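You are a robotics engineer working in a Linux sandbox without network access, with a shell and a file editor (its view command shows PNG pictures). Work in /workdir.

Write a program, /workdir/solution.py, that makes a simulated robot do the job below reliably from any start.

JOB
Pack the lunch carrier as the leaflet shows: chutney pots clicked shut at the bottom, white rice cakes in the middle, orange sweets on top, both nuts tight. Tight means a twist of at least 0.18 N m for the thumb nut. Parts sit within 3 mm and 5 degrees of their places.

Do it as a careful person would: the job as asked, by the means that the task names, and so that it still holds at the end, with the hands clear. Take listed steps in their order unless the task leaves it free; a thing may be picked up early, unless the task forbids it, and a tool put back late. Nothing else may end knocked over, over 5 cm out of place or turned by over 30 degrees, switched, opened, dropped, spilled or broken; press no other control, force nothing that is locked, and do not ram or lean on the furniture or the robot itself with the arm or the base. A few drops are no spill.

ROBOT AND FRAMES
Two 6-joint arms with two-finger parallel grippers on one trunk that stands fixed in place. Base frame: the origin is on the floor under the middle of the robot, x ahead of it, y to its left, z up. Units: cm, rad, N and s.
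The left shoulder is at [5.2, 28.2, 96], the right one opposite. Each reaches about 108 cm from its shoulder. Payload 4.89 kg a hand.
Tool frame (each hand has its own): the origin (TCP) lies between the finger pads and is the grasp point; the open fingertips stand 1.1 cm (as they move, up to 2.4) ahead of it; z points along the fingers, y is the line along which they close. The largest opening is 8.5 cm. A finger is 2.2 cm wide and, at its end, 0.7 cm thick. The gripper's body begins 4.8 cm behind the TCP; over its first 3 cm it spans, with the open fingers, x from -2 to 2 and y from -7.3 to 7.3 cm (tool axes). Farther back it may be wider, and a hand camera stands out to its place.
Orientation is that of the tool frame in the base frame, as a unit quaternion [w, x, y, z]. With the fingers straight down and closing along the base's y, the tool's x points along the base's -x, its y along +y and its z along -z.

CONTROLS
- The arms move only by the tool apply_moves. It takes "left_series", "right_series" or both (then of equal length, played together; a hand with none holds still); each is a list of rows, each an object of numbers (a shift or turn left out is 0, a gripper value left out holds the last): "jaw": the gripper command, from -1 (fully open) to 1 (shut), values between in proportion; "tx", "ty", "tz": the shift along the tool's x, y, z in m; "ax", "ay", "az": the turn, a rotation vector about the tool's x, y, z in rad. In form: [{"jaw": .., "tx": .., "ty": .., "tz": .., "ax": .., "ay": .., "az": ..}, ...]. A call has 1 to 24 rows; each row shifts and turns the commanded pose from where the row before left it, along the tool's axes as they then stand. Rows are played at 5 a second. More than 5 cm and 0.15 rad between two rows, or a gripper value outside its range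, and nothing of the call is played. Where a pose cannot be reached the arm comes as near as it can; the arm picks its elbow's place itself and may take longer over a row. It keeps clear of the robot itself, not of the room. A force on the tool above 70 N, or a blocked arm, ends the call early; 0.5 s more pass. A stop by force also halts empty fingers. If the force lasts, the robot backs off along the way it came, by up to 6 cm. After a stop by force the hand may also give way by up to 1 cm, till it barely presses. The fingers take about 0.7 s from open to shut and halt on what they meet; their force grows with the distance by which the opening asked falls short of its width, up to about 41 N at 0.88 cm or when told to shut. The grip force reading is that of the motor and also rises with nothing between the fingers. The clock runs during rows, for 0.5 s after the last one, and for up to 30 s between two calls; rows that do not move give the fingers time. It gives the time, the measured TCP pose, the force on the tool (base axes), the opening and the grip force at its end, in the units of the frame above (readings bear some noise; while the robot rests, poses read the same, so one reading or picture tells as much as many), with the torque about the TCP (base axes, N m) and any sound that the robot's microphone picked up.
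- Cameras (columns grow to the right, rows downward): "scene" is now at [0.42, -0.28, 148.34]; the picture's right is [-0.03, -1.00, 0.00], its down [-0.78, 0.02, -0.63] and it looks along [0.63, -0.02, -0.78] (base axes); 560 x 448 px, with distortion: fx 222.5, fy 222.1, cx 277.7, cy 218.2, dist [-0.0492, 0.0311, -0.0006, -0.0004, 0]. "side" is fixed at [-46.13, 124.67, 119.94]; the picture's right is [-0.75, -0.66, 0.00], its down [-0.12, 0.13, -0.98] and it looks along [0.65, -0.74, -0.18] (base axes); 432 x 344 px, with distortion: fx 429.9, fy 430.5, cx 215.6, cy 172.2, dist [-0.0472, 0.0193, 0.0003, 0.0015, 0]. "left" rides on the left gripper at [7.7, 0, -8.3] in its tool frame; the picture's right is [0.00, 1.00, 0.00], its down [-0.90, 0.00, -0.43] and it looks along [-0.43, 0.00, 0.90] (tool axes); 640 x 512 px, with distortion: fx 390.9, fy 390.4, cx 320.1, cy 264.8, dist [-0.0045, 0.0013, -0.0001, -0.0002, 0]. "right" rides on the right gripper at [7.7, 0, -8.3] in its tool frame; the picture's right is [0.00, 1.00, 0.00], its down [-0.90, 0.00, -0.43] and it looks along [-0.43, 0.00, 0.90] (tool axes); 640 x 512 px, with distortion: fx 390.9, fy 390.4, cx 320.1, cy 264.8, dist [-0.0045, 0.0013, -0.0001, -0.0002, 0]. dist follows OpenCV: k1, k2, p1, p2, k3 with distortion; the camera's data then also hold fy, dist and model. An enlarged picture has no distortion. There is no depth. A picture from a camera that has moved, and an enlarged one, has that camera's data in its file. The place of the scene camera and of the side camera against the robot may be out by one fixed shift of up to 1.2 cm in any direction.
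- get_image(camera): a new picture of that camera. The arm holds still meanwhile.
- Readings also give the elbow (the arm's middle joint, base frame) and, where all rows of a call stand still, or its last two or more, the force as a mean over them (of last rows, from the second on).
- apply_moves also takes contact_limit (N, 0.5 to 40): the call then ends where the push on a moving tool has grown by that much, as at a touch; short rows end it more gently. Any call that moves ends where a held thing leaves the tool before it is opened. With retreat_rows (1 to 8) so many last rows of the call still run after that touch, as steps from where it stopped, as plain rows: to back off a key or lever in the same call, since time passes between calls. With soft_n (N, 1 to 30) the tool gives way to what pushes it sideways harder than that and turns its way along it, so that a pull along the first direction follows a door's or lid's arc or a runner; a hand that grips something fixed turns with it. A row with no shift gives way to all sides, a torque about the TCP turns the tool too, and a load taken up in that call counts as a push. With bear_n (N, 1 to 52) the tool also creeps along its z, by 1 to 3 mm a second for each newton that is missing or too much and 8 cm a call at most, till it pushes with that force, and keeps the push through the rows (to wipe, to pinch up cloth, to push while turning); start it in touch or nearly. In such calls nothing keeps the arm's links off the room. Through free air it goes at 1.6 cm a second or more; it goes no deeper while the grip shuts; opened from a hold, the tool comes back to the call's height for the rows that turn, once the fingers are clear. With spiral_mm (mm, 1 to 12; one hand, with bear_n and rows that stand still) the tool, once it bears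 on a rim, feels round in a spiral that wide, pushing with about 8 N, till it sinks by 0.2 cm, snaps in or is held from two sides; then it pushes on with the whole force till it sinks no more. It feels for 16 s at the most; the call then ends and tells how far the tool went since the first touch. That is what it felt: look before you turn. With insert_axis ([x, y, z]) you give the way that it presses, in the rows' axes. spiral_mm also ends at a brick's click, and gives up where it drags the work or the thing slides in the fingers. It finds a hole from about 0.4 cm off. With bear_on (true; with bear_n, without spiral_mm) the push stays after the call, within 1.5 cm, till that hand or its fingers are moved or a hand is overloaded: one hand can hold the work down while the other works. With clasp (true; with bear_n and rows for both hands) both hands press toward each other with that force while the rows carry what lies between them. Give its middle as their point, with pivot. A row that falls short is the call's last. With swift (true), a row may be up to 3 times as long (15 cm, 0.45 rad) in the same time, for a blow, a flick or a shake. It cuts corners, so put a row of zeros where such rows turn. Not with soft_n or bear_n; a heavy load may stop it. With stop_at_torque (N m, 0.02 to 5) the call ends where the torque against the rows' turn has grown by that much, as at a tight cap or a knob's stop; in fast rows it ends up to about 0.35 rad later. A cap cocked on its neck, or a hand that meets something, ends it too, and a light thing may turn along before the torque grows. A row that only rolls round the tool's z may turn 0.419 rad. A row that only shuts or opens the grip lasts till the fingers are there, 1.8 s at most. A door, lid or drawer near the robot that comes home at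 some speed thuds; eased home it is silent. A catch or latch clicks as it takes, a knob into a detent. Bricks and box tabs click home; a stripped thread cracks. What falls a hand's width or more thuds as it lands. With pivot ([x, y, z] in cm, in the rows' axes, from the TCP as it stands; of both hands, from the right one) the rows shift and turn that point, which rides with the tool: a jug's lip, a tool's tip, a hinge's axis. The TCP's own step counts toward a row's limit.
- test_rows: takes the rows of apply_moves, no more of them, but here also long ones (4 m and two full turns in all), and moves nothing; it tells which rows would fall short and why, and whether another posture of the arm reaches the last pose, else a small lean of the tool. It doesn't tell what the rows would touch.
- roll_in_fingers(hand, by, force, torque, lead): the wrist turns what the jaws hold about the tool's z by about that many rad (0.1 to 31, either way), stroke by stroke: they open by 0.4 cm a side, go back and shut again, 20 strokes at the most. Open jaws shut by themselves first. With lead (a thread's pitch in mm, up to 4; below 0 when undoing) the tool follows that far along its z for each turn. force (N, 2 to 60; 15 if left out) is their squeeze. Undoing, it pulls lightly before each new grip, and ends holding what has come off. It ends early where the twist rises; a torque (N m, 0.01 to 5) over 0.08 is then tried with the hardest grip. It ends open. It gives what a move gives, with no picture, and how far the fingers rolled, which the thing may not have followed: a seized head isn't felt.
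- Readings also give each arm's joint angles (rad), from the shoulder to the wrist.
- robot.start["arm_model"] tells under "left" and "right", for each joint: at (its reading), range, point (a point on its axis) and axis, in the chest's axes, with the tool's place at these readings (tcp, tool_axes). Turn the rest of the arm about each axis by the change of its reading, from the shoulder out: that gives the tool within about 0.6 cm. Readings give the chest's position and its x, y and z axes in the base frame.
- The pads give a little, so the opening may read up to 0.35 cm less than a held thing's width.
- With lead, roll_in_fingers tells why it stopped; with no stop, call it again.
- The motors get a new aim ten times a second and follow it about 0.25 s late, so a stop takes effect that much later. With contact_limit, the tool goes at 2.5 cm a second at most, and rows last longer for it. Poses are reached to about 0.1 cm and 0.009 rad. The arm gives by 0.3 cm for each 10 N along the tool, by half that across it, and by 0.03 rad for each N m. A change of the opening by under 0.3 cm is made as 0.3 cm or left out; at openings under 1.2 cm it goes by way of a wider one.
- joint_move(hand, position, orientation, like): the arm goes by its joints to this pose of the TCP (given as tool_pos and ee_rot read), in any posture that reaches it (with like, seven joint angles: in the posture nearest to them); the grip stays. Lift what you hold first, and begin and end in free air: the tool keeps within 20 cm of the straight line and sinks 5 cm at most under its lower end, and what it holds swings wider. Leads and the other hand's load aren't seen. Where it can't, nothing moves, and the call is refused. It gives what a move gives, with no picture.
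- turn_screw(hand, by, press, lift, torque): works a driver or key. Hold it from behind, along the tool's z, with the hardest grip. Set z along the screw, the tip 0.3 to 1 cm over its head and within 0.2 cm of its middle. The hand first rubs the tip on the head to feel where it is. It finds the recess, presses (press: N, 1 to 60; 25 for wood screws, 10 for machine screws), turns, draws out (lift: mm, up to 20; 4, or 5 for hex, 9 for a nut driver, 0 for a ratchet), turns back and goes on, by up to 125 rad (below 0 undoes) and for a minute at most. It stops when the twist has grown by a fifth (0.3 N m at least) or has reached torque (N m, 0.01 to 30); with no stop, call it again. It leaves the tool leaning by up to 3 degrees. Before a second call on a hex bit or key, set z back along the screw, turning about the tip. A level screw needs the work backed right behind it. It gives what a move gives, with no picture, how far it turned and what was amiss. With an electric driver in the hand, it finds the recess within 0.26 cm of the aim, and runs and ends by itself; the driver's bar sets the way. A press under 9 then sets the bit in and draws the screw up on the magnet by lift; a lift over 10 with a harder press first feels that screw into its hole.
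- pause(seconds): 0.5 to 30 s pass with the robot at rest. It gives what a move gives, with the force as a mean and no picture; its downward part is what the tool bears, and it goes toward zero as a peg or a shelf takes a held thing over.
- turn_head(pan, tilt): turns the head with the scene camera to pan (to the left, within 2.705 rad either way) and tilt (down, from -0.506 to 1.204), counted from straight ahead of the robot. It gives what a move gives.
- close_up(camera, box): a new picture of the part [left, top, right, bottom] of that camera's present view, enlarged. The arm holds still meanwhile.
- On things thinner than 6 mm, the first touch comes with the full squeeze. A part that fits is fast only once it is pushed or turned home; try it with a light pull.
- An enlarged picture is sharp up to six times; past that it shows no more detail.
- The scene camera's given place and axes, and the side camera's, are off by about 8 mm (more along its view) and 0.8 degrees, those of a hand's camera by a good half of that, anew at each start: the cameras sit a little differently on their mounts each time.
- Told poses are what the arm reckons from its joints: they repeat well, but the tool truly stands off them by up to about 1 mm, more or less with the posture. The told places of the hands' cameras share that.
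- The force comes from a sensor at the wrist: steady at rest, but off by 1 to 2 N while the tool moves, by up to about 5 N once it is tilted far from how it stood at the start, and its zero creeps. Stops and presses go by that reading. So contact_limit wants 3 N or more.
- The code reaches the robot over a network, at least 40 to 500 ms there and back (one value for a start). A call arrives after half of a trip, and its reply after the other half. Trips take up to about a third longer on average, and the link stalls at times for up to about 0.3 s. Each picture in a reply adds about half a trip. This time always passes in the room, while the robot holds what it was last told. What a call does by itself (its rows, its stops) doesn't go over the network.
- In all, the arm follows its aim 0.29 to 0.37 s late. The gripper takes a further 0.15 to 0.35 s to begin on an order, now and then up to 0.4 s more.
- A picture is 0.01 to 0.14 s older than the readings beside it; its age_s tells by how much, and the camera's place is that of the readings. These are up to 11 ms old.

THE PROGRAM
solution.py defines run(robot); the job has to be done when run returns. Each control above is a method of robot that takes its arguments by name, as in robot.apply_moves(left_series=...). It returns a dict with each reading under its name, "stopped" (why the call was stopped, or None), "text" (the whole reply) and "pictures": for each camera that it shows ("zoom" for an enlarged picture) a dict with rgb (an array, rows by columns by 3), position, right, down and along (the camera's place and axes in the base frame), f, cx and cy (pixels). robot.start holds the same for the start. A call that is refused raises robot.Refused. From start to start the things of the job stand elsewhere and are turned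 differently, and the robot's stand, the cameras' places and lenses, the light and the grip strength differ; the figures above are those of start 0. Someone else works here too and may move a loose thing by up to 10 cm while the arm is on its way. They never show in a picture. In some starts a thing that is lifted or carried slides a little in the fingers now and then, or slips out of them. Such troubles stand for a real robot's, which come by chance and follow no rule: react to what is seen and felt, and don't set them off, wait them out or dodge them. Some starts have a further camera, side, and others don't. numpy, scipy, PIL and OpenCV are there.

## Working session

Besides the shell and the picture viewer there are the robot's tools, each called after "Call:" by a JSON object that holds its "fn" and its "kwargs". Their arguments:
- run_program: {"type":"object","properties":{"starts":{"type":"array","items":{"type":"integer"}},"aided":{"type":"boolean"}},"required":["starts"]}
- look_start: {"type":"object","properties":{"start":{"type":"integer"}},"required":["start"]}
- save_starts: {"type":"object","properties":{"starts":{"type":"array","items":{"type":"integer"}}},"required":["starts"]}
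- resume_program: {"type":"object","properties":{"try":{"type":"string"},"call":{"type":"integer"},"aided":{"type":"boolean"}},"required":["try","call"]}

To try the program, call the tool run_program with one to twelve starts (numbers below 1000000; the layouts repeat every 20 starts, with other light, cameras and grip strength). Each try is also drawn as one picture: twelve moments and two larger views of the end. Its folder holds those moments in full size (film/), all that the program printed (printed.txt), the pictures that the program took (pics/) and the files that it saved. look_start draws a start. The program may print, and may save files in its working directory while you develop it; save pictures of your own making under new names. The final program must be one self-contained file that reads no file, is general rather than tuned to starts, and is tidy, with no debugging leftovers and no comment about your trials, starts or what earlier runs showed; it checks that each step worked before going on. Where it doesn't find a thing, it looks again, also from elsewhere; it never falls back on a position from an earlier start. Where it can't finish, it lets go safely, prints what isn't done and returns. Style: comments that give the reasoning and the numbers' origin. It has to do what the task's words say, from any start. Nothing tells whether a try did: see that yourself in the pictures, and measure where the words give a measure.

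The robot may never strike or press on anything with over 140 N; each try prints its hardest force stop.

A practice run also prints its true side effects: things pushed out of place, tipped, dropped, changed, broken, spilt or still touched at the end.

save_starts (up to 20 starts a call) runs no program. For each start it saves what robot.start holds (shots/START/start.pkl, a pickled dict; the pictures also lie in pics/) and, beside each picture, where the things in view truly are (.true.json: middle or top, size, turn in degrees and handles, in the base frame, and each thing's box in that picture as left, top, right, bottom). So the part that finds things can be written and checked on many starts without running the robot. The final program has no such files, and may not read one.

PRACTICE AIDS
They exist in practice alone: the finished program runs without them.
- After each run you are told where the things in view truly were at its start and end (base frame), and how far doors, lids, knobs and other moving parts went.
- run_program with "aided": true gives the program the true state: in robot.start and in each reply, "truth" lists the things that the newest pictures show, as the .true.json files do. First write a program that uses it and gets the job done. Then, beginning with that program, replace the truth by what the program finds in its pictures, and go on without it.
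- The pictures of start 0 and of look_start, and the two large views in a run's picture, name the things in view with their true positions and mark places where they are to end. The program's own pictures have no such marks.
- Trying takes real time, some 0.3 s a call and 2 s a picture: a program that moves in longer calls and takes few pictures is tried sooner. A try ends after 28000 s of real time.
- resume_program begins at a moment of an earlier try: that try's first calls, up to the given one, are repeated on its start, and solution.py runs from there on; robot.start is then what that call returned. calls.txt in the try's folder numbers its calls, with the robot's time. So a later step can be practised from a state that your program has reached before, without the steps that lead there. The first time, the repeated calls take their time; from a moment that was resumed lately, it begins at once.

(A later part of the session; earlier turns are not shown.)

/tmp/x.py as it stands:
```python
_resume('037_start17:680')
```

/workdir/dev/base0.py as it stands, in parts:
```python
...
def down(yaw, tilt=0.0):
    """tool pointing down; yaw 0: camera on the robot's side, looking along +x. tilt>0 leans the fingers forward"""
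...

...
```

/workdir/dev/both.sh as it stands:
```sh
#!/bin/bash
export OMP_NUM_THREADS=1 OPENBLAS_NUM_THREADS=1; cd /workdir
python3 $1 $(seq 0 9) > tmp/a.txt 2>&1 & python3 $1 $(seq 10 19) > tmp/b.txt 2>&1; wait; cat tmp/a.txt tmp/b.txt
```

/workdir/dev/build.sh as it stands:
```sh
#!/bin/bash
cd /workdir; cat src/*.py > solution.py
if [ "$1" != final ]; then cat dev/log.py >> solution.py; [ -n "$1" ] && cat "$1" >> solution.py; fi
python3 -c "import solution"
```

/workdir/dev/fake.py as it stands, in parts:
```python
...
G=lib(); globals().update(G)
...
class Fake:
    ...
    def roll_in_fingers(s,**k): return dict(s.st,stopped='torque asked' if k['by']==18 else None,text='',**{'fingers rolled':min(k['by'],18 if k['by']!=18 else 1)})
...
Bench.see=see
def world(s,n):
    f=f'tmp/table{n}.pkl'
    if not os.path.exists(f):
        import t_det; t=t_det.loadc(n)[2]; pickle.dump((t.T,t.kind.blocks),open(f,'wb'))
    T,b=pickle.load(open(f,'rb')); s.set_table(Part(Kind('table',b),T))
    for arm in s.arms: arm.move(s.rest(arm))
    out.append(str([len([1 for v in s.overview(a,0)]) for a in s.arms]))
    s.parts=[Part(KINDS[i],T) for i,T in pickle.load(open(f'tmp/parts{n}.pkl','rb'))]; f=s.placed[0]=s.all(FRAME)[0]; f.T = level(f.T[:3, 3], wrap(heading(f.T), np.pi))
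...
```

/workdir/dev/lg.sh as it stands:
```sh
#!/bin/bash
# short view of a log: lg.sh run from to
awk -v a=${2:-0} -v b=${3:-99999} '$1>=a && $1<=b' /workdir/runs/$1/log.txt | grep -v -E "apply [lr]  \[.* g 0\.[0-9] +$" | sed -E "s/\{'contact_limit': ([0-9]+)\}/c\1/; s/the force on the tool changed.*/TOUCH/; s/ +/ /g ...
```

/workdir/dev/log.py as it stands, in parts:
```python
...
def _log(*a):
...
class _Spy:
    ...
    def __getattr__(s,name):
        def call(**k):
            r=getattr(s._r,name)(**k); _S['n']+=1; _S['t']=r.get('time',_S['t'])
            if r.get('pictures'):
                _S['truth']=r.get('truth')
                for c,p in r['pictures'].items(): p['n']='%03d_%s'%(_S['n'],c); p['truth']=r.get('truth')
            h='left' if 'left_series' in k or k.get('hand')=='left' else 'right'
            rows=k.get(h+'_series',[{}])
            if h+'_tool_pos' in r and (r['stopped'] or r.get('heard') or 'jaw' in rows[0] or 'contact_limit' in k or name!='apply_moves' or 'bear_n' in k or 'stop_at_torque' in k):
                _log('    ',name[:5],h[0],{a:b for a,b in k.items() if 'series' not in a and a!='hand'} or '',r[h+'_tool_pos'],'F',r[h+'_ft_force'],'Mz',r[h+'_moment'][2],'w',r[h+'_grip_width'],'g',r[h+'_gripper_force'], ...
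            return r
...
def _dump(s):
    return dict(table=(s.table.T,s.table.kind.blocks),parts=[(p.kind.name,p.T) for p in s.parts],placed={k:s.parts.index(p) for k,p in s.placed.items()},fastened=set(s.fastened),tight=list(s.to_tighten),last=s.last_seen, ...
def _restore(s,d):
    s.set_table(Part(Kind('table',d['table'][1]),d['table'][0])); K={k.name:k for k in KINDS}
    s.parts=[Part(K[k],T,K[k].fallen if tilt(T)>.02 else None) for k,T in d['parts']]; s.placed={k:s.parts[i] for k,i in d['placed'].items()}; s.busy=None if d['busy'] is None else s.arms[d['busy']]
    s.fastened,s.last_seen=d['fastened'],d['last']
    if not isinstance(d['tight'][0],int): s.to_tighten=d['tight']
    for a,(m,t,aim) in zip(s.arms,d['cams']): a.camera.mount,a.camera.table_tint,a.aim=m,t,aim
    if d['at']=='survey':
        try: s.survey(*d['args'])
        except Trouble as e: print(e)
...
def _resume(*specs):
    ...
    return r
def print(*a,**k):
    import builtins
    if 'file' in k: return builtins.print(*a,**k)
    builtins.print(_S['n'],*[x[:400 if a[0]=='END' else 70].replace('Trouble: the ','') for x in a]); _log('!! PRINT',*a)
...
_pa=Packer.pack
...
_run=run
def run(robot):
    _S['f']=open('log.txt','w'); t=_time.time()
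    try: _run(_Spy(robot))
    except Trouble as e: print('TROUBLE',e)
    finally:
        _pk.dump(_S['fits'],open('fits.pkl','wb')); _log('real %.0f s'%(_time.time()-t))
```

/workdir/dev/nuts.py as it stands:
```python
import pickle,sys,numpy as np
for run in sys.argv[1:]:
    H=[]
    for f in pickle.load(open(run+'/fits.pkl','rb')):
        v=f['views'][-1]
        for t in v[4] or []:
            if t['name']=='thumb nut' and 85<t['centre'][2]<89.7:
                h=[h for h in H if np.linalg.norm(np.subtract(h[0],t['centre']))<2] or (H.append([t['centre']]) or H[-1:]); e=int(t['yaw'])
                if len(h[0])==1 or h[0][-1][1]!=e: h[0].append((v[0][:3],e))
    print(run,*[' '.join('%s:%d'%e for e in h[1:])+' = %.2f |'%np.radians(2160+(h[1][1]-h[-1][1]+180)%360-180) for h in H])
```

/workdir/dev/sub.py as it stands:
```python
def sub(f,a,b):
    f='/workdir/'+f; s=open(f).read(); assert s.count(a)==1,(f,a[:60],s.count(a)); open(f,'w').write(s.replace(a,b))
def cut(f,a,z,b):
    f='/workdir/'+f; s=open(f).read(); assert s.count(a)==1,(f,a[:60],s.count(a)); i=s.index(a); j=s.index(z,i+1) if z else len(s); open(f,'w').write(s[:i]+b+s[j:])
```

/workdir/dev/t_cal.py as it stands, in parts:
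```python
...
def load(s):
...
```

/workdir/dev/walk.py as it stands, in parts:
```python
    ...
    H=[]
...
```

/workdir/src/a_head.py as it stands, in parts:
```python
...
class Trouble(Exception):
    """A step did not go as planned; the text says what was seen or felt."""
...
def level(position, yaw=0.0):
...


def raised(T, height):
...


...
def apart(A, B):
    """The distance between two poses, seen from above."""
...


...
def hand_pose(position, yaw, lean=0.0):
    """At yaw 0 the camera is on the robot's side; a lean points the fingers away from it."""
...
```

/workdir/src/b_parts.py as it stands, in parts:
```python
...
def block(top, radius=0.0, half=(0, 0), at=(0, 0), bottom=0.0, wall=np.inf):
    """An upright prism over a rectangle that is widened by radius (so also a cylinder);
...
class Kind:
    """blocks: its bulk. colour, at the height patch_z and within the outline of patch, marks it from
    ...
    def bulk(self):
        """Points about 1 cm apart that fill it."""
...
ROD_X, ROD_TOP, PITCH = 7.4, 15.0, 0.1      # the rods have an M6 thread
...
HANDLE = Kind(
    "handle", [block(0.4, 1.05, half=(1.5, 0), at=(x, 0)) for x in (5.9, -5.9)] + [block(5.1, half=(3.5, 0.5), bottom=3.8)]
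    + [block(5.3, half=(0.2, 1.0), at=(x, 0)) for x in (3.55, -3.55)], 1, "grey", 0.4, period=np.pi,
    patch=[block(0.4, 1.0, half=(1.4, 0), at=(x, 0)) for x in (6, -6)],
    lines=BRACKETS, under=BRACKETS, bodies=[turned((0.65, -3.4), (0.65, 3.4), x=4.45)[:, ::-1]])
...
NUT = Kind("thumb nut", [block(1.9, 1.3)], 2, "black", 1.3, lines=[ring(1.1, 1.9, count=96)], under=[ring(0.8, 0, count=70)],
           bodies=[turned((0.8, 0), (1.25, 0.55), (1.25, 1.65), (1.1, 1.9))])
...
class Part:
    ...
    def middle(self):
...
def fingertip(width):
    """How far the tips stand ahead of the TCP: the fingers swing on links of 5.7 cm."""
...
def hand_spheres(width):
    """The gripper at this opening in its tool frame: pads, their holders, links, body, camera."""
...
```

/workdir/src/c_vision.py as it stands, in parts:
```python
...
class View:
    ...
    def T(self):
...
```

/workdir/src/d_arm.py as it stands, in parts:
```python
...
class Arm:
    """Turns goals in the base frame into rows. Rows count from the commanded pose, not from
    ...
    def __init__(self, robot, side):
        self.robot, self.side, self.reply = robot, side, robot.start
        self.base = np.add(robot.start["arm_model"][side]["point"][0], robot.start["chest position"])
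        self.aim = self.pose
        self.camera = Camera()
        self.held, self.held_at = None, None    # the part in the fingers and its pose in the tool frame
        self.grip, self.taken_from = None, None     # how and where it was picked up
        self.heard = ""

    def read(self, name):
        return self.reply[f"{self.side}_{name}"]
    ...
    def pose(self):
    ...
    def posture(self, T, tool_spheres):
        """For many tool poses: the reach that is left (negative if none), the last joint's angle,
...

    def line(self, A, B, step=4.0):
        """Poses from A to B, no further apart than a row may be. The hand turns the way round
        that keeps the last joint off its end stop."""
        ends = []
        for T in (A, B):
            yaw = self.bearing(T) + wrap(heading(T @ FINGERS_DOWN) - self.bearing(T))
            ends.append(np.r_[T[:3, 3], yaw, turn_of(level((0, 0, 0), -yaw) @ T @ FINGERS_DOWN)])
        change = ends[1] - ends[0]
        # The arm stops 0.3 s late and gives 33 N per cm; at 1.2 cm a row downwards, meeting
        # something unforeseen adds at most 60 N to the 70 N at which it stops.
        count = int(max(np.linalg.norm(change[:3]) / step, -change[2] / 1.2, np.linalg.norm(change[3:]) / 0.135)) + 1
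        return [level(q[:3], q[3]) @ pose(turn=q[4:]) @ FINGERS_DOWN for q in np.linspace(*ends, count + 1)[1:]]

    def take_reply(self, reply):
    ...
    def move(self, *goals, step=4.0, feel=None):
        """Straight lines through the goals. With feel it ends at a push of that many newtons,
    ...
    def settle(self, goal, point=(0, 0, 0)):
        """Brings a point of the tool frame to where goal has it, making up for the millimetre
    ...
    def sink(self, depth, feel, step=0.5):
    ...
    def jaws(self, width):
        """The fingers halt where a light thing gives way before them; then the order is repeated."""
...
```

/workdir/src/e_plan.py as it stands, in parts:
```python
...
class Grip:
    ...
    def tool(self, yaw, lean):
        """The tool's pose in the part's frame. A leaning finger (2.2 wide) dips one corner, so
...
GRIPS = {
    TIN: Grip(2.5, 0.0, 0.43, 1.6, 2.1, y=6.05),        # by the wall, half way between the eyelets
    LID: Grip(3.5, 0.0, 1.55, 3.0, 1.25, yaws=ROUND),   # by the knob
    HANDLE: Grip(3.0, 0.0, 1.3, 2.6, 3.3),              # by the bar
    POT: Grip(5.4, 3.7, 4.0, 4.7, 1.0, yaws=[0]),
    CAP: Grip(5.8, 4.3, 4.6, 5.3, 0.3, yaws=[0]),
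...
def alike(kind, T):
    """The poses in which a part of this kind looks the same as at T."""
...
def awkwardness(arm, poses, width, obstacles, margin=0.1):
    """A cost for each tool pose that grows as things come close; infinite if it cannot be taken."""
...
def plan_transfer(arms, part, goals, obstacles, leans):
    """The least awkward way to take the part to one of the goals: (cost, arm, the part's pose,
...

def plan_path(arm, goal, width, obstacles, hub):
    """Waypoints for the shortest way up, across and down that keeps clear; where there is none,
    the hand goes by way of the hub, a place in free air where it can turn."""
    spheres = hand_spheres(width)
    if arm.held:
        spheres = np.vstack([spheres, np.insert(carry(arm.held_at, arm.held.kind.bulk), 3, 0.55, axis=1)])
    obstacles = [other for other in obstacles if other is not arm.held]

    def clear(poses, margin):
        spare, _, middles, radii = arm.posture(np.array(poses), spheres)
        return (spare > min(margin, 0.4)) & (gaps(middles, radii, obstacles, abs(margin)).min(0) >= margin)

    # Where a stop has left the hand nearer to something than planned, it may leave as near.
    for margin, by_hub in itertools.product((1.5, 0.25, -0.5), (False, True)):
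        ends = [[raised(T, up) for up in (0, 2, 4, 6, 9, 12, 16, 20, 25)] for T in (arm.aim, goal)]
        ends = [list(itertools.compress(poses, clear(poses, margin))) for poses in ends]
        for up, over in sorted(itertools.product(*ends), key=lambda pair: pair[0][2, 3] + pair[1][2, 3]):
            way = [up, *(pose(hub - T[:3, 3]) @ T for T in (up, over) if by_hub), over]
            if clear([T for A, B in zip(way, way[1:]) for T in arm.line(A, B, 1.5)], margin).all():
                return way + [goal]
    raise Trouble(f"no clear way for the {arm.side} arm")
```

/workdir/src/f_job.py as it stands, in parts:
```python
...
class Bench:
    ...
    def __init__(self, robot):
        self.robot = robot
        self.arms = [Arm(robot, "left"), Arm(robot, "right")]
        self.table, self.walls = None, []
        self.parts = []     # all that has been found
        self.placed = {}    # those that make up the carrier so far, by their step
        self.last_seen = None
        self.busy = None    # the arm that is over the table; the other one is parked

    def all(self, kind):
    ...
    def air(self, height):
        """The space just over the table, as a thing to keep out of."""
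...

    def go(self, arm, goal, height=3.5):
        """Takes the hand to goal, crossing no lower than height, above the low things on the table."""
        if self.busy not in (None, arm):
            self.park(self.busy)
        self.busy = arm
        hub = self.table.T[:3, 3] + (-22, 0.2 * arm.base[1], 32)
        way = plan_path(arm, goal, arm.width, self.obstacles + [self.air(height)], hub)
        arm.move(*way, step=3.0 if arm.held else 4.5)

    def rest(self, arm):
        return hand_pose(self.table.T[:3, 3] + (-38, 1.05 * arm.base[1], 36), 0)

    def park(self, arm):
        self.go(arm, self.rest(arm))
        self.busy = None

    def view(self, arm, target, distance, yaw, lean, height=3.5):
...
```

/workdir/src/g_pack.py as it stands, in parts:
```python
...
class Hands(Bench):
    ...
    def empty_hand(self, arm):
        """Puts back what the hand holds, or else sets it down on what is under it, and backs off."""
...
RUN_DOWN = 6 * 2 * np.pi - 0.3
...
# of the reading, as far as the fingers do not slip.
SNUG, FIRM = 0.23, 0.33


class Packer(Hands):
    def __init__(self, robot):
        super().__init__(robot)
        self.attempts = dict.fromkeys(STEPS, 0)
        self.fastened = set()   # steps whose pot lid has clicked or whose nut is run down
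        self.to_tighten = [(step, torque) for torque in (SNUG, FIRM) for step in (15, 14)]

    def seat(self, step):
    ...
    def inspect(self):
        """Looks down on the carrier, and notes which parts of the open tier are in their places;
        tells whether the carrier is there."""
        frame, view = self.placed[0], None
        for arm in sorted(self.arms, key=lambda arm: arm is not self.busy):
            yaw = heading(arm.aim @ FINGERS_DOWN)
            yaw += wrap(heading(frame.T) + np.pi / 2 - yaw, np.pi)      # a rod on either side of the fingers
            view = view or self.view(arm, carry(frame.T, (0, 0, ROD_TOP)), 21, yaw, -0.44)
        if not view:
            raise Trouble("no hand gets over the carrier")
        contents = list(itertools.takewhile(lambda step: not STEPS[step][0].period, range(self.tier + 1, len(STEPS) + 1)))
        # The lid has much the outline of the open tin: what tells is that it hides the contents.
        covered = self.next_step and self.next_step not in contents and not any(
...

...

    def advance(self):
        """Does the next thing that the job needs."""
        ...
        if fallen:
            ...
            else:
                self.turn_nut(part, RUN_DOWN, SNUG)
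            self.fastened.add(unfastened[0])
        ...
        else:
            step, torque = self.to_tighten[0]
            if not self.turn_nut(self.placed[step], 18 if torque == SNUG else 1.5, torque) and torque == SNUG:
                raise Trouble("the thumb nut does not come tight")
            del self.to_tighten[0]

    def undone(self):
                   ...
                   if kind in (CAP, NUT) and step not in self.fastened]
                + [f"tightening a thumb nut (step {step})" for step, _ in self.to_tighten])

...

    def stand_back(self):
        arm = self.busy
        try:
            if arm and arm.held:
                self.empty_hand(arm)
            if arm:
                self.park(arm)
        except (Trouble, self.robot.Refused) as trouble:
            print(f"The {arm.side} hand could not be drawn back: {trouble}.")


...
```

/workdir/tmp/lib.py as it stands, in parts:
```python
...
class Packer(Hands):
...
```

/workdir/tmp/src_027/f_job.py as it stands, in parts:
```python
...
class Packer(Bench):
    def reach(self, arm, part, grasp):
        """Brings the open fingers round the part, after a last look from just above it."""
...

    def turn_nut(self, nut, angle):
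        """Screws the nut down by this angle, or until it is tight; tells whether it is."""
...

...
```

```bash
cd /workdir && cp -r src dev/src_040 && cat > /tmp/e.py <<'E'
import sys; sys.path.insert(0,'dev')
from sub import *
d='src/d_arm.py'; e='src/e_plan.py'; f='src/f_job.py'; g='src/g_pack.py'
sub(d,'''        self.heard = ""

''','''        self.parked, self.pressing = False, False
        self.heard = ""

''')
sub(d,'''    def line(self, A, B, step=4.0):''','''    def bulk(self, tool, tool_spheres):
        """The room that it takes up at this tool pose, as an obstacle for the other arm."""
        _, _, middles, radii = self.posture(tool[None], tool_spheres)
        return Part(Kind("arm", [block(z + r, r, at=(x, y), bottom=z - r) for (x, y, z), r in zip(middles[0], radii)]), pose())

    def line(self, A, B, step=4.0):''')
sub(e,'''def plan_path(arm, goal''','''def plan_hold(helper, handle, arm, tool, obstacles):
    """The pose at which the helper's shut fingertips rest on the handle's bar, leaning away from the
    other arm's hand, which turns all the way round at tool: (cost, pose)."""
    hand = hand_spheres(GRIPS[NUT].wide)
    swept = Kind("turning hand", [block(r - z, np.hypot(x, y) + r, bottom=-r - z) for x, y, z, r in hand])
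    others = [other for other in obstacles if other is not handle] + [Part(swept, level(tool[:3, 3])), arm.bulk(tool, hand[:0])]
    towards_nut = min(alike(HANDLE, handle.T), key=lambda T: apart(T @ pose((ROD_X, 0, 0)), tool))
    # The lower corner of the tips lies across the bar, near its middle.
    poses = np.array([towards_nut @ hand_pose((-1.5, 0, 5.1), yaw, lean) @ pose((-1.1, 0, -fingertip(0)), (0, 0, roll))
                      for yaw in np.radians((-30, -15, 0, 15, 30)) for lean in np.radians((35, 45, 55)) for roll in (0, np.pi)])
    cost = awkwardness(helper, poses, 0, others, margin=1.0) + awkwardness(helper, raised(poses, 3), 0, obstacles)
    return cost.min(), poses[cost.argmin()]


def plan_path(arm, goal''')
sub(f,"        self.busy = None    # the arm that is over the table; the other one is parked\n","        self.busy = None    # the arm that was sent somewhere last\n")
cut(f,'    def go(self, arm, goal','    def rest(','''    def other(self, arm):
        return self.arms[arm is self.arms[0]]

    def travel(self, arm, goal, height=3.5):
        """Takes the hand to goal, crossing no lower than height, above the low things on the table."""
        other, hub = self.other(arm), self.table.T[:3, 3] + (-22, 0.2 * arm.base[1], 32)
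        obstacles = self.obstacles + [self.air(height)] + ([] if other.parked else [other.bulk(other.aim, hand_spheres(other.width))])
        way = plan_path(arm, goal, arm.width, obstacles, hub)
        self.busy, arm.parked = arm, False
        arm.move(*way, step=3.0 if arm.held else 4.5)

    def go(self, arm, goal, height=3.5):
        """Like travel, but the other arm makes room first, unless it is holding something down."""
        if not self.other(arm).pressing:
            self.park(self.other(arm))
        self.travel(arm, goal, height)

''')
sub(f,'''        self.go(arm, self.rest(arm))
        self.busy = None
''','''        if not arm.parked:
            self.travel(arm, self.rest(arm))
            arm.parked = True
''')
sub(f,'''self.rest(arm))
        (left, left_z)''','''self.rest(arm))
            arm.parked = True
        (left, left_z)''')
sub(g,"key=lambda arm: arm is not self.busy):","key=lambda arm: arm.parked):")
sub(g,"        self.to_tighten = [(step, torque) for torque in (SNUG, FIRM) for step in (15, 14)]\n","        self.to_tighten = [15, 14]\n")
cut(g,'    def turn_nut(','    def advance(','''    def hold_down(self, arm, tool):
        """Presses the carrier onto the table. Left alone it rocks at each new grip on a nut, which makes
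        the food creep out of its places, and it turns along with a nut that comes tight."""
        arm.jaws(0)
        self.go(arm, raised(tool, 3))
        arm.settle(raised(tool, 0.5))
        if not arm.sink(1.1, feel=3, step=0.08):
            raise Trouble("the handle is not where it was")
        # The arm gives by 0.015 cm per N across the tool and twice that along it: this aim pushes straight down.
        arm.move(pose(-0.015 * HOLD_DOWN * ((0, 0, 1) + tool[:3, 2] * tool[2, 2])) @ arm.aim, step=0.2)
        arm.pressing = True

    def turn_nut(self, nut, *turns):
        """Screws the nut down. Each of the turns ends after an angle or at a torque; tells whether the
        first one's torque was reached."""
        plans = []
        for arm in self.arms:
            cost, _, start, grasp, _ = plan_transfer([arm], nut, alike(NUT, nut.T), self.obstacles, [0])
            if np.isfinite(cost):
                extra, hold = plan_hold(self.other(arm), self.placed[self.tier], arm, start @ grasp, self.obstacles)
                plans.append((cost + extra, arm, start, grasp, hold))
        if np.isinf(min(map(first, plans), default=np.inf)):
            raise Trouble("the hands do not both get at the carrier")
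        _, arm, nut.T, grasp, hold = min(plans, key=first)
        helper, reached = self.other(arm), []
        self.hold_down(helper, hold)
        try:
            self.reach(arm, nut, GRIPS[NUT], grasp)
            for angle, torque in turns:
                stopped = None
                while angle > 0.2 and not stopped:
                    stopped = arm.take_reply(self.robot.roll_in_fingers(hand=arm.side, by=min(angle, 30), torque=torque, lead=10 * PITCH))
                    rolled = arm.reply["fingers rolled"]
                    angle, nut.T, arm.aim = angle - max(rolled, 1), raised(nut.T, -PITCH * rolled / (2 * np.pi)), arm.pose
                reached.append("torque asked" in str(stopped))
            arm.move(raised(arm.aim, 5), step=1.5)
            self.park(arm)
        finally:
            helper.pressing = False
            helper.move(raised(hold, 0.5), step=0.2)
        return reached[0]

''')
sub(g,"self.turn_nut(part, RUN_DOWN, SNUG)","self.turn_nut(part, (RUN_DOWN, SNUG))")
sub(g,'''            step, torque = self.to_tighten[0]
            if not self.turn_nut(self.placed[step], 18 if torque == SNUG else 1.5, torque) and torque == SNUG:
''','''            if not self.turn_nut(self.placed[self.to_tighten[0]], (18, SNUG), (1.5, FIRM)):
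''')
sub(g,"for step, _ in self.to_tighten]","for step in self.to_tighten]")
sub(g,"SNUG, FIRM = 0.23, 0.33\n","SNUG, FIRM = 0.23, 0.33\nHOLD_DOWN = 25      # N, some three times the carrier's weight\n")
cut(g,'    def stand_back(','\n\ndef run(','''    def stand_back(self):
        for arm in (self.busy, self.other(self.busy)) if self.busy else ():
            try:
                if arm.held:
                    self.empty_hand(arm)
                self.park(arm)
            except (Trouble, self.robot.Refused) as trouble:
                print(f"The {arm.side} hand could not be drawn back: {trouble}.")
''')
L='dev/log.py'
sub(L,"    if not isinstance(d['tight'][0],int): s.to_tighten=d['tight']\n","    if d.get('parked'): s.to_tighten=d['tight']\n    for i,a in enumerate(s.arms): a.parked=d['parked'][i] if 'parked' in d else a is not s.busy\n")
sub(L,"tight=list(s.to_tighten),","tight=list(s.to_tighten),parked=[a.parked for a in s.arms],")
sub(L,"def print(*a,**k):","""_ph=plan_hold
def plan_hold(helper,*a):
    r=_ph(helper,*a); _log('  plan hold',helper.side,'cost %.2f'%r[0],'z',r[1][:3,2],'x',r[1][:3,0]); return r
def print(*a,**k):""")
sub(L,"(r['stopped'] or '').split(': ')[-1][:50])","(r['stopped'] or '').split(': ')[-1][:50],*(['other',r[('left' if h=='right' else 'right')+'_ft_force']] if name[:4]=='roll' else []))")
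sub('dev/fake.py',"    for arm in s.arms: arm.move(s.rest(arm))","    for arm in s.arms: arm.move(s.rest(arm)); arm.parked=True")
sub('dev/fake.py',"def world(s,n):","""ph=plan_hold
def phl(h,*a):
    r=ph(h,*a); out.append('H%s %.1f %s%s'%(h.side[0],r[0],int(np.degrees(np.arccos(-r[1][2,2]))+.5),'u' if r[1][2,0]>0 else 'd')); return r
G['plan_hold']=phl; sk=Arm.sink
Arm.sink=lambda s,d,**k: sk(s,.5,**k) or True if d==1.1 else sk(s,d,**k)
def world(s,n):""")
E
python3 /tmp/e.py; dev/both.sh dev/fake.py | sed -E 's/^([0-9]+) .*hand [LR][-0-9]+ [0-9.]+\|/\1 /' | cut -c1-220
```

```text
0 nut R0 0.8|Hl 0.1 55d|nut L0 0.8|Hr 0.1 55u|Hl inf 35d|Hr 0.2 55u|Hl inf 35d|Hl 0.1 55d rows 2480 4s
1 nut R0 0.9|Hl 0.1 55d|nut L0 0.8|Hr 0.1 55u|Hl inf 35d|Hr 0.2 55u|Hl inf 35d|Hl 0.1 55d rows 2617 4s
2 nut L0 1.2|Hr 0.1 55d|Hl 0.1 55d|nut L10 1.4|Hr 0.1 55u|Hl inf 35d|Hr 0.2 55u|Hl inf 35d|Hr 0.3 55d|Hl 0.1 55d rows 2548 5s
3 nut L0 0.8|Hr 0.1 55d|Hl 0.1 55d|nut L0 1.0|Hr 0.1 55u|Hl inf 35d|Hr 0.2 55u|Hl inf 35d|Hr 0.2 55d|Hl 0.1 55d rows 2437 4s
4 nut L0 0.8|Hr 0.2 55d|Hl 0.1 55d|nut L0 1.0|Hr 0.1 55u|Hl inf 35d|Hr 0.2 55u|Hl inf 35d|Hr 0.3 55d|Hl 0.1 55d rows 2451 4s
5 nut L0 0.9|Hr 0.1 55d|Hl 0.1 55d|nut L0 1.3|Hr 0.1 55u|Hl inf 35d|Hr 0.2 55u|Hl inf 35d|Hr 0.2 55d|Hl 0.1 55d rows 2462 4s
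6 nut L0 0.8|Hr 0.2 55d|Hl 0.1 55d|nut L0 0.8|Hr 0.1 55u|Hl inf 35d|Hr 0.2 55u|Hl inf 35d|Hr 0.3 55d|Hl 0.1 55d rows 2476 4s
7 nut R0 0.8|Hl 0.1 55d|nut L0 1.1|Hr 0.1 55u|Hl inf 35d|Hr 0.2 55u|Hl inf 35d|Hr 0.2 55d|Hl 0.1 55d rows 2493 4s
8 nut R0 0.8|Hl 0.1 55d|nut L0 0.8|Hr 0.1 55u|Hl inf 35d|Hr 0.2 55u|Hl inf 35d|Hl 0.1 55d rows 2496 4s
9 nut R0 0.8|Hl 0.1 55d|nut L0 0.9|Hr 0.1 55u|Hl inf 35d|Hr 0.2 55u|Hl inf 35d|Hl 0.1 55d rows 2519 4s
10 nut L0 0.8|Hr 0.2 55d|Hl 0.1 55d|nut L0 0.8|Hr 0.2 55u|Hl inf 35d|Hr 0.2 55u|Hl inf 35d|Hr 0.4 55d|Hl 0.2 55d rows 2414 4s
11 nut R0 1.3|Hl 0.1 55d|nut L-10 1.9|Hr 0.1 55u|Hl inf 35d|Hr 0.2 55u|Hl inf 35d|Hl 0.2 55d rows 2607 5s
12 nut L0 0.8|Hr 0.2 55d|Hl 0.1 55d|nut L0 0.8|Hr 0.1 55u|Hl inf 35d|Hr 0.2 55u|Hl inf 35d|Hr 0.3 55d|Hl 0.2 55d rows 2520 4s
13 nut L0 0.8|Hr 0.2 55d|Hl 0.1 55d|nut L0 0.9|Hr 0.2 55u|Hl inf 35d|Hr 0.3 55u|Hl inf 35d|Hr 0.4 55d|Hl 0.2 55d rows 2488 4s
14 nut L0 0.8|Hr 0.2 55d|Hl 0.1 55d|nut L0 1.1|Hr 0.1 55u|Hl inf 35d|Hr 0.2 55u|Hl inf 35d|Hr 0.2 55d|Hl 0.1 55d rows 2524 5s
15 nut L0 0.8|Hr 0.1 55d|Hl 0.1 55d|nut L0 0.8|Hr 0.1 55u|Hl inf 35d|Hr 0.2 55u|Hl inf 35d|Hr 0.2 55d|Hl 0.1 55d rows 2530 4s
16 nut L0 0.8|Hr 0.2 55d|Hl 0.1 55d|nut L10 1.8|Hr 0.1 55u|Hl inf 35d|Hr 0.2 55u|Hl inf 35d|Hr 0.3 55d|Hl 0.1 55d rows 2527 5s
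17 nut L10 1.8|Hl 0.1 55d|nut L20 2.1|Hr 0.1 55u|Hl inf 35d|Hr 0.2 55u|Hl inf 35d|Hl 0.1 55d rows 2496 4s
18 nut R0 0.8|Hl 0.1 55d|nut L0 0.8|Hr 0.2 55u|Hl inf 35d|Hr 0.3 55u|Hl inf 35d|Hl 0.1 55d rows 2492 4s
19 nut L0 0.8|Hr 0.1 55d|Hl 0.1 55d|nut L0 0.8|Hr 0.1 55u|Hl inf 35d|Hr 0.2 55u|Hl inf 35d|Hr 0.3 55d|Hl 0.1 55d rows 2460 4s
```

```bash
cd /workdir && python3 -c "
import pickle
for r in (26,31,27): C=pickle.load(open(f'runs/040_start{r}/ck.pkl','rb')); print(r,[(k,max(c['placed']),len(c['fastened'])) for k,c in C.items() if max(c['placed'])>12])"; echo "_resume('040_start26:545','040_start31:549')" > /tmp/x.py; dev/build.sh /tmp/x.py
```

```text
26 [(464, 13, 2), (492, 14, 2), (505, 14, 3), (532, 15, 3), (545, 15, 4), (554, 15, 4), (559, 15, 4), (579, 15, 4), (587, 15, 4), (596, 15, 4)]
31 [(518, 13, 2), (549, 14, 2), (563, 14, 3), (593, 15, 3), (607, 15, 4), (614, 15, 4), (622, 15, 4), (632, 15, 4)]
27 [(500, 13, 2), (531, 14, 2), (545, 14, 3), (574, 15, 3), (588, 15, 4), (595, 15, 4), (605, 15, 4), (615, 15, 4)]
```

Call:
{"fn": "resume_program", "kwargs": {"try": "040_start26", "call": 545, "aided": true}}

```text
start 26: the program ran to its end; ended at 1683 s after 52 calls; force stops 0; side effects: none; picture: runs/041_start26/film.png
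truly, at the start (base frame, cm): carrier frame middle [63.8, -4.0, 81.5], turned -50.0 degrees; lunch tin middle [54.5, -17.8, 76.2], turned -50.0 degrees; lunch tin middle [36.8, -0.2, 76.2], turned -28.0 degrees; lunch tin middle [49.4, 10.4, 76.2], turned -46.0 degrees; carrier lid middle [89.6, -19.5, 75.2], turned -51.0 degrees; carrier handle middle [73.0, 4.1, 76.6], turned -43.0 degrees; chutney pot middle [67.0, -29.2, 75.7], turned 109.0 degrees; rice cake middle [72.0, -34.1, 75.6], turned 135.0 degrees; sweet ball middle [76.5, -39.3, 76.0], turned -2.0 degrees; chutney pot middle [72.2, -22.8, 75.7], turned 135.0 degrees; rice cake middle [77.7, -28.4, 75.6], turned 135.0 degrees; sweet ball middle [83.3, -34.1, 76.0], turned 135.0 degrees; pot lid middle [75.4, -13.1, 74.6], turned 137.0 degrees; thumb nut middle [52.1, 21.7, 74.9], turned 177.0 degrees; pot lid middle [81.2, -7.0, 74.6], turned 36.0 degrees; thumb nut middle [58.9, 19.9, 74.9], turned -156.0 degrees
truly, at the end (base frame, cm): carrier frame middle [63.8, -4.0, 81.5], turned -50.0 degrees; lunch tin middle [63.7, -4.0, 76.8], turned -50.0 degrees; lunch tin middle [63.7, -4.0, 80.9], turned -50.0 degrees; lunch tin middle [63.7, -4.0, 85.0], turned -50.0 degrees; carrier lid middle [63.7, -3.9, 88.0], turned -50.0 degrees; carrier handle middle [63.8, -4.0, 90.2], turned -50.0 degrees; chutney pot middle [61.5, -5.8, 76.3], turned 149.0 degrees; rice cake middle [61.5, -5.9, 80.3], turned 174.0 degrees; sweet ball middle [66.0, -2.0, 84.8], turned 29.0 degrees; chutney pot middle [66.1, -2.0, 76.3], turned -175.0 degrees; thumb nut middle [59.0, 1.7, 88.9], turned 85.0 degrees; thumb nut middle [68.5, -9.7, 88.9], turned 130.0 degrees; light switch rocker middle [62.5, 48.4, 119.3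], turned to 7.0 degrees (shut -7.0, open 7.0)
truly, parts that move: light switch rocker turns from -7 (shut) to 7 (open) degrees: 7 at the start, 7 to 7 on the way, 7 at the end
596 END cake 0.12 sweet 0.12 lid 0.13 lid 0.07 tin 0.10 tin 0.10 tin 0.10 lid 0.14 handle 0.05 pot 0.14 cake 0.03 sweet 0.13 pot 0.09 nut 0.07 nut 0.08
597 The carrier is packed.
```

```bash
cd /workdir; dev/lg.sh $(ls runs | tail -1) | grep -v -E "plan thumb|placed" | sed -E "s/ 'lead': 1.0//; s/the twist at the wrist rose to the torque asked fo/TQ/; s/'//g" | cut -c1-170 | head -50
```

```text
545 TURN_NUT thumb nut
545 plan hold right cost 0.17 z [-0.52 0.63 -0.57] x [-0.36 0.44 0.82]
545 plan hold left cost inf z [-0.09 0.57 -0.82] x [0.13 -0.81 -0.57]
546 r [34.49 -47.3 109.95] F [-0.1 -1.1 0.3] w 0.0 g 27.2 
552 r c3 [65.69 -6.19 94.91] F [0.9 -0.3 1.3] w 0.0 g 27.4 TOUCH
556 fit reach thumb nut q 0.80 moved [-0.03 -0.02 0] err [-0.03 -0.04 0.08]
560 l c5 [58.99 1.66 91.33] F [0.1 0.3 0.3] w 4.0 g 0.2 
561 roll_ l {by: 18 torque: 0.23} [58.95 1.7 91.46] F [-0.4 1.2 0.5] w 3.92 g 0.0 1.431 TQ other [0.9 -1.5 12.8]
562 roll_ l {by: 1.5 torque: 0.33} [58.96 1.69 91.5] F [0.5 0.6 0.1] w 3.84 g 0.2 TQ other [0.9 -1.5 12.7]
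565 TURN_NUT thumb nut
565 plan hold right cost 0.27 z [0.77 -0.29 -0.57] x [-0.54 0.2 -0.82]
565 plan hold left cost 0.16 z [0.52 -0.63 -0.57] x [-0.36 0.44 -0.82]
566 l [34.32 41.09 110.03] F [0.1 -0.4 -0.1] w 0.0 g 28.4 
572 l c3 [62.03 -1.81 94.94] F [1.5 0.7 3.4] Mz -0.2 w 0.0 g 28.2 TOUCH
576 fit reach thumb nut q 0.79 moved [0.03 -0.04 0] err [-0.02 -0.1 0.08]
580 r c5 [68.51 -9.72 91.38] F [-0.2 -0.8 0.2] w 4.0 g 0.0 
581 roll_ r {by: 18 torque: 0.23} [68.49 -9.78 91.37] F [3.7 -3.0 -1.4] w 3.87 g 0.1 1.082 TQ other [-0.3 1.7 12.2]
582 roll_ r {by: 1.5 torque: 0.33} [68.45 -9.75 91.42] F [2.9 -1.7 0.0] w 3.81 g 0.0 TQ other [0.0 1.2 11.9]
596 !! PRINT END cake 0.12 sweet 0.12 lid 0.13 lid 0.07 tin 0.10 tin 0.10 tin 0.10 lid 0.14 handle 0.05 pot 0.14 cake 0.03 sweet 0.13 pot 0.09 nut 0.07 nut 0.08
597 !! PRINT The carrier is packed.
597 real 599 s
```

```bash
cd /workdir && cat > /tmp/e.py <<'E'
import sys; sys.path.insert(0,'dev')
from sub import *
g='src/g_pack.py'
cut(g,'''        if not arm.sink(1.1, feel=3, step=0.08):''','    def turn_nut(','''        wanted, along = np.add(arm.read("ft_force"), (0, 0, HOLD_DOWN)), tool[:3, 2]
        if not arm.sink(1.1, feel=3, step=0.08):
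            raise Trouble("the handle is not where it was")
        for _ in range(3):      # the arm gives by 0.015 cm per N across the tool, and by twice that along it
            missing = wanted - arm.read("ft_force")
            arm.move(pose(-0.015 * (missing + along * (along @ missing))) @ arm.aim, step=0.2)
        if wanted[2] - arm.read("ft_force")[2] > HOLD_DOWN / 2:
            raise Trouble("the fingers have slid off the handle")
        arm.pressing = True

''')
sub('dev/fake.py',"Arm.sink=lambda","G['HOLD_DOWN']=0\nArm.sink=lambda")
E
python3 /tmp/e.py; dev/build.sh /tmp/x.py; python3 dev/nuts.py runs/040_start26 runs/041_start26; OMP_NUM_THREADS=1 python3 dev/fake.py 3 | tail -c 100
```

```text
runs/040_start26 492:168 505:-168 = 37.28 | 532:143 545:161 = 37.38 | 557:-159 577:-83 590:-99 = 36.65 | 557:30 577:54 590:40 599:-19 = 38.55 |
runs/041_start26 556:161 576:85 = 39.03 | 556:-168 = 37.70 |
l 0.1 55d|nut L0 1.0|Hr 0.1 55u|Hl inf 35d|Hr 0.2 55u|Hl inf 35d|Hr 0.2 55d|Hl 0.1 55d rows 2433 4s
```

Call:
{"fn": "resume_program", "kwargs": {"try": "040_start31", "call": 549, "aided": true}}

```text
start 31: the program ran to its end; ended at 1573 s after 132 calls; force stops 0; side effects: none; picture: runs/042_start31/film.png
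truly, at the start (base frame, cm): carrier frame middle [76.4, 0.5, 81.5], turned -49.0 degrees; lunch tin middle [65.1, -11.8, 76.2], turned 129.0 degrees; lunch tin middle [47.6, 2.4, 76.2], turned -67.0 degrees; lunch tin middle [61.8, 14.4, 76.2], turned -49.0 degrees; carrier lid middle [106.3, -11.2, 75.2], turned -41.0 degrees; carrier handle middle [79.3, 13.7, 76.6], turned -47.0 degrees; chutney pot middle [76.4, -23.9, 75.7], turned 136.0 degrees; rice cake middle [82.2, -29.3, 75.6], turned 136.0 degrees; sweet ball middle [87.9, -34.8, 76.0], turned 136.0 degrees; chutney pot middle [83.4, -15.9, 75.7], turned -54.0 degrees; rice cake middle [88.4, -24.8, 75.6], turned -58.0 degrees; sweet ball middle [96.0, -27.9, 76.0], turned -31.0 degrees; pot lid middle [86.6, -8.3, 74.6], turned 139.0 degrees; thumb nut middle [63.7, 28.2, 74.9], turned 99.0 degrees; pot lid middle [94.2, -4.1, 74.6], turned 21.0 degrees; thumb nut middle [68.1, 22.7, 74.9], turned 124.0 degrees
truly, at the end (base frame, cm): carrier frame middle [76.4, 0.5, 81.5], turned -49.0 degrees; lunch tin middle [76.5, 0.6, 76.8], turned 131.0 degrees; lunch tin middle [76.4, 0.6, 85.0], turned -48.0 degrees; lunch tin middle [76.4, 0.5, 80.9], turned -48.0 degrees; carrier lid middle [76.4, 0.6, 88.0], turned -49.0 degrees; carrier handle middle [76.5, 0.5, 90.2], turned -49.0 degrees; chutney pot middle [78.7, 2.7, 76.3], turned -172.0 degrees; rice cake middle [74.2, -1.5, 80.3], turned 169.0 degrees; sweet ball middle [78.7, 2.5, 84.8], turned -172.0 degrees; chutney pot middle [74.2, -1.3, 76.3], turned 19.0 degrees; rice cake middle [78.7, 2.5, 80.3], turned -36.0 degrees; thumb nut middle [71.5, 6.1, 88.9], turned 41.0 degrees; pot lid middle [74.2, -1.3, 77.4], turned 32.0 degrees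; thumb nut middle [81.3, -5.0, 88.9], turned -4.0 degrees; light switch rocker middle [73.2, 51.9, 119.3], turned to 7.0 degrees (shut -7.0, open 7.0)
truly, parts that move: light switch rocker turns from -7 (shut) to 7 (open) degrees: 7 at the start, 7 to 7 on the way, 7 at the end
680 END sweet 0.19 lid 0.23 tin 0.14 tin 0.10 tin 0.00 lid 0.10 handle 0.11 pot 0.24 cake 0.07 sweet 0.07 pot 0.19 cake 0.05 nut 0.07 lid 0.18 nut 0.11
681 The carrier is packed.
```

```bash
cd /workdir; R=$(ls runs | tail -1); dev/lg.sh $R | grep -E "roll_|TROUBLE|c3" | sed -E "s/ 'lead': 1.0//; s/the twist at the wrist rose to the torque asked fo/TQ/; s/'//g; s/(by: [0-9]+\.[0-9])[0-9]*/\1/; s/ w [0-9.]+ g [0-9.]+//" | cut -c1-170 | head -50; python3 dev/walk.py 400 $R | grep -E "ball|frame|tin" | cut -c1-200; python3 dev/nuts.py runs/$R
```

```text
556 l c3 [74.48 2.69 94.91] F [0.3 0.9 -0.3] TOUCH
567 roll_ r {by: 30 torque: 0.23} [81.24 -5.15 91.88] F [2.7 -2.4 0.1] 17.279 other [-1.2 2.3 18.4]
568 roll_ r {by: 20.1 torque: 0.23} [81.29 -5.11 91.73] F [1.9 -0.8 0.1] 15.708 other [-0.7 1.6 18.5]
569 roll_ r {by: 4.4 torque: 0.23} [81.21 -5.05 91.6] F [0.7 -0.6 0.4] 4.416 other [-0.3 1.4 18.4]
598 l c3 [71.48 6.05 91.9] F [0.6 1.0 0.3] TOUCH
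609 r c3 [77.99 -1.87 94.86] F [1.4 -0.4 0.4] Mz 0.14 TOUCH
620 roll_ l {by: 30 torque: 0.23} [71.55 6.1 91.92] F [0.3 0.9 -0.1] 17.802 other [0.9 -0.9 19.2]
621 roll_ l {by: 19.5 torque: 0.23} [71.48 6.1 91.79] F [0.2 0.9 -0.6] 15.708 other [1.0 -0.6 19.4]
622 roll_ l {by: 3.8 torque: 0.23} [71.54 6.1 91.87] F [0.9 1.2 -0.4] 3.194 TQ other [2.1 -1.0 18.6
634 r c3 [77.88 -1.89 94.85] F [0.7 -0.1 0.9] Mz 0.1 TOUCH
644 roll_ l {by: 18 torque: 0.23} [71.49 6.1 91.31] F [0.3 0.8 -0.3] 0.681 TQ other [0.5 -1.4 19.7]
645 roll_ l {by: 1.5 torque: 0.33} [71.48 6.09 91.39] F [0.5 0.8 0.2] TQ other [0.4 -1.1 19.2]
655 l c3 [74.54 2.63 94.9] F [0.3 0.5 0.4] TOUCH
665 roll_ r {by: 18 torque: 0.23} [81.22 -4.94 91.39] F [0.4 -0.5 -0.1] 0.506 TQ other [-3.5 5.5 17.4]
666 roll_ r {by: 1.5 torque: 0.33} [81.16 -4.91 91.36] F [1.1 -0.5 0.7] TQ other [-3.2 4.8 17.1]
  frame 81.5 562-628:76.4,0.5,-49 640-661:76.4,0.6,-49
  tin 76.8 562-593:76.5,0.5,131 603-603:76.4,0.5,131 615-640:76.4,0.6,131 661-661:76.4,0.7,131
  tin 85.0 562-562:76.4,0.5,-48 575-593:76.4,0.5,-49 603-603:76.3,0.5,-48 615-615:76.4,0.6,-48 628-628:76.3,0.6,-48 640-661:76.3,0.7,-48
  tin 80.9 562-562:76.4,0.4,-48 575-593:76.4,0.4,-49 603-603:76.4,0.4,-48 615-615:76.4,0.5,-48 628-661:76.4,0.6,-48
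  ball 84.8 562-593:78.7,2.4,-172 603-603:78.6,2.4,-172 615-615:78.6,2.5,-172 628-661:78.6,2.6,-172
  ball 84.8 562-593:74.2,-1.4,60 603-615:74.1,-1.4,60 628-661:74.1,-1.3,60
runs/042_start31 562:16 575:32 661:33 = 37.40 | 603:54 628:75 661:41 = 37.93 |
```

```bash
cd /workdir && cat > /tmp/x.py <<'E'
_resume('040_start26:545','040_start31:549')
_tr=Arm.take_reply
def _take(s,r):
    if 'fingers rolled' in r: _log('TEXT',[l for l in r['text'].split('\n') if not l.startswith(('left_','right_','chest','head','time'))])
    return _tr(s,r)
Arm.take_reply=_take
def _probe(s,step):
    nut=s.placed[step]; arm=s.arms[step==14]; helper=s.other(arm)
    cost,_,nut.T,grasp,_=plan_transfer([arm],nut,alike(NUT,nut.T),s.obstacles,[0])
    hold=plan_hold(helper,s.placed[13],arm,nut.T@grasp,s.obstacles)[1]
    s.hold_down(helper,hold); s.reach(arm,nut,GRIPS[NUT],grasp)
    def yaw():
        T=[t for t in s.robot.get_image(camera=arm.side)['truth'] if t['name']=='thumb nut']
        return min(T,key=lambda t:np.linalg.norm(t['centre']-nut.middle))['yaw']
    o=['open %.2f y%d'%(arm.read('moment')[2],yaw())]; arm.jaws(0); o.append('shut %.2f y%d'%(arm.read('moment')[2],yaw()))
    for d in [0.015]*8+[-0.015]*8+[-0.04]*10:
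        arm.move(arm.aim@pose(turn=(0,0,d))); o.append('%s%.2f y%d'%('+' if d>0 else '-',arm.read('moment')[2],yaw()))
    _log('PROBE',step,' | '.join(o)); arm.jaws(4); arm.move(raised(arm.aim,5)); s.park(arm); helper.pressing=False; helper.move(raised(hold,.5),step=.2)
def _p2(s):
    _pa(s)
    for step in (15,14): _probe(s,step)
Packer.pack=_p2
E
dev/build.sh /tmp/x.py; python3 dev/nuts.py runs/040_start* | sed 's/runs.040_start//'
```

```text
21 600:-31 614:-8 658:-9 679:-45 = 37.94 | 644:-13 658:3 670:-40 687:-46 = 38.28 |
22 551:9 565:21 748:-2 = 37.89 | 713:70 727:82 739:47 756:38 = 38.26 |
23 503:-28 516:-14 575:-42 = 37.94 | 543:-8 556:12 568:-32 584:-41 = 38.28 |
24 514:-100 528:-76 585:-111 = 37.89 | 552:48 566:71 578:21 592:15 = 38.28 |
26 492:168 505:-168 = 37.28 | 532:143 545:161 = 37.38 | 557:-159 577:-83 590:-99 = 36.65 | 557:30 577:54 590:40 599:-19 = 38.55 |
27 531:25 545:47 574:48 609:13 = 37.91 | 574:119 588:138 599:97 619:82 = 38.34 |
30 472:-170 486:-153 513:-152 525:-153 545:175 = 37.96 | 513:-21 525:-4 536:-45 554:-51 = 38.22 |
31 549:16 563:33 618:32 626:-7 636:-8 = 38.12 | 593:49 607:72 618:28 636:11 = 38.36 |
32 551:72 565:96 624:57 = 37.96 | 592:140 605:156 617:119 633:109 = 38.24 |
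33 590:-36 604:-19 664:-49 = 37.93 | 631:143 645:163 655:124 673:107 = 38.33 |
34 543:7 557:23 620:-3 = 37.87 | 585:-34 599:-15 611:-58 627:-66 = 38.26 |
35 475:83 489:106 529:107 548:69 = 37.94 | 515:40 529:51 539:15 557:11 = 38.21 |
```

Call:
{"fn": "resume_program", "kwargs": {"try": "040_start31", "call": 549, "aided": true}}

```text
start 31: the program crashed; ended at 1808 s after 351 calls; force stops 0; side effects: none; picture: runs/043_start31/film.png
truly, at the start (base frame, cm): carrier frame middle [76.4, 0.5, 81.5], turned -49.0 degrees; lunch tin middle [65.1, -11.8, 76.2], turned 129.0 degrees; lunch tin middle [47.6, 2.4, 76.2], turned -67.0 degrees; lunch tin middle [61.8, 14.4, 76.2], turned -49.0 degrees; carrier lid middle [106.3, -11.2, 75.2], turned -41.0 degrees; carrier handle middle [79.3, 13.7, 76.6], turned -47.0 degrees; chutney pot middle [76.4, -23.9, 75.7], turned 136.0 degrees; rice cake middle [82.2, -29.3, 75.6], turned 136.0 degrees; sweet ball middle [87.9, -34.8, 76.0], turned 136.0 degrees; chutney pot middle [83.4, -15.9, 75.7], turned -54.0 degrees; rice cake middle [88.4, -24.8, 75.6], turned -58.0 degrees; sweet ball middle [96.0, -27.9, 76.0], turned -31.0 degrees; pot lid middle [86.6, -8.3, 74.6], turned 139.0 degrees; thumb nut middle [63.7, 28.2, 74.9], turned 99.0 degrees; pot lid middle [94.2, -4.1, 74.6], turned 21.0 degrees; thumb nut middle [68.1, 22.7, 74.9], turned 124.0 degrees
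truly, at the end (base frame, cm): carrier frame middle [86.8, -11.9, 82.3], turned -115.0 degrees; lunch tin middle [86.5, -12.2, 77.6], turned 65.0 degrees; lunch tin middle [86.9, -11.6, 85.8], turned -115.0 degrees; lunch tin middle [86.8, -12.1, 81.7], turned -115.0 degrees; carrier lid middle [87.2, -11.4, 88.7], turned -115.0 degrees; carrier handle middle [79.3, -12.2, 91.0], turned -53.0 degrees; thumb nut middle [63.7, 28.2, 74.9], turned 100.0 degrees; thumb nut middle [84.2, -18.0, 90.9], turned -148.0 degrees; lunch tray middle [84.8, -26.8, 74.5], turned -43.0 degrees; light switch rocker middle [73.2, 51.9, 119.3], turned to 7.0 degrees (shut -7.0, open 7.0); lunch carrier leaflet middle [91.2, 20.6, 87.3], turned -44.0 degrees; kettle base middle [126.0, -31.3, 92.1], turned -45.0 degrees; kettle lid middle [126.3, -31.5, 112.5], turned to -0.0 degrees (shut 0.0, open 82.0); kettle middle [128.2, -33.5, 102.4], turned -45.0 degrees
truly, parts that move: light switch rocker turns from -7 (shut) to 7 (open) degrees: 7 at the start, 7 to 7 on the way, 7 at the end; kettle lid turns from 0 (shut) to 82 (open) degrees: -0 at the start, -0 to -0 on the way, -0 at the end
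569 Trouble: stopped in row 5 (right hand): the held thing left the tool; 
617 carrier is not where it was.
640 carrier is not in sight.
662 carrier is not in sight.
684 carrier is not in sight.
719 carrier is not where it was.
761 carrier is not where it was.
791 carrier is not in sight.
813 carrier is not in sight.
848 carrier is not where it was.
878 carrier is not in sight.
900 carrier is not in sight.
Traceback (most recent call last):
  File "solution.py", line 1824, in run
    try: _run(_Spy(robot))
         ~~~~^^^^^^^^^^^^^
  File "solution.py", line 1688, in run
    packer.pack()
    ~~~~~~~~~~~^^
  File "solution.py", line 1848, in _p2
    for step in (15,14): _probe(s,step)
                         ~~~~~~^^^^^^^^
  File "solution.py", line 1835, in _probe
    nut=s.placed[step]; arm=s.arms[step==14]; helper=s.other(arm)
        ~~~~~~~~^^^^^^
KeyError: 15
```

```bash
cd /workdir; R=$(ls runs | tail -1); dev/lg.sh $R | grep -E "roll_|TROUBLE" | sed -E "s/ 'lead': 1.0//; s/the twist at the wrist rose to the torque asked fo/TQ/; s/'//g; s/(by: [0-9]+\.[0-9])[0-9]*/\1/; s/ w [0-9.]+ g [0-9.]+//" | cut -c1-170 | head -50; grep -E "TEXT" runs/$R/log.txt | tail -5 | cut -c1-420; grep PROBE runs/$R/log.txt; python3 dev/nuts.py runs/$R
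```

```text
567 roll_ r {by: 30 torque: 0.23} [78.75 -3.3 93.65] F [-0.9 1.2 0.6] 4.555 the grip shut on nothing other [-1.5 0.8 3.4]
569 !! TROUBLE in turn_nut stopped in row 5 (right hand): the held thing left the tool; the commanded pose is now the measured one
611 roll_ r {by: 30 torque: 0.23} [83.06 -6.37 92.71] F [0.7 -1.2 0.8] Mz 0.1 4.328 the grip shut on nothing other [0.1 1.0 -1.0]
640 !! TROUBLE in survey the carrier is not in sight
662 !! TROUBLE in survey the carrier is not in sight
684 !! TROUBLE in survey the carrier is not in sight
719 !! TROUBLE in put the carrier is not where it was
761 !! TROUBLE in put the carrier is not where it was
791 !! TROUBLE in survey the carrier is not in sight
813 !! TROUBLE in survey the carrier is not in sight
848 !! TROUBLE in put the carrier is not where it was
878 !! TROUBLE in survey the carrier is not in sight
900 !! TROUBLE in survey the carrier is not in sight
 567 1064.7 TEXT ['fingers rolled: 4.555', 'strokes: 3', 'stopped: the grip shut on nothing']
 611 1220.5 TEXT ['fingers rolled: 4.328', 'strokes: 4', 'stopped: the grip shut on nothing']
runs/043_start31 562:16 = 37.70 | 591:126 = 37.70 |
```

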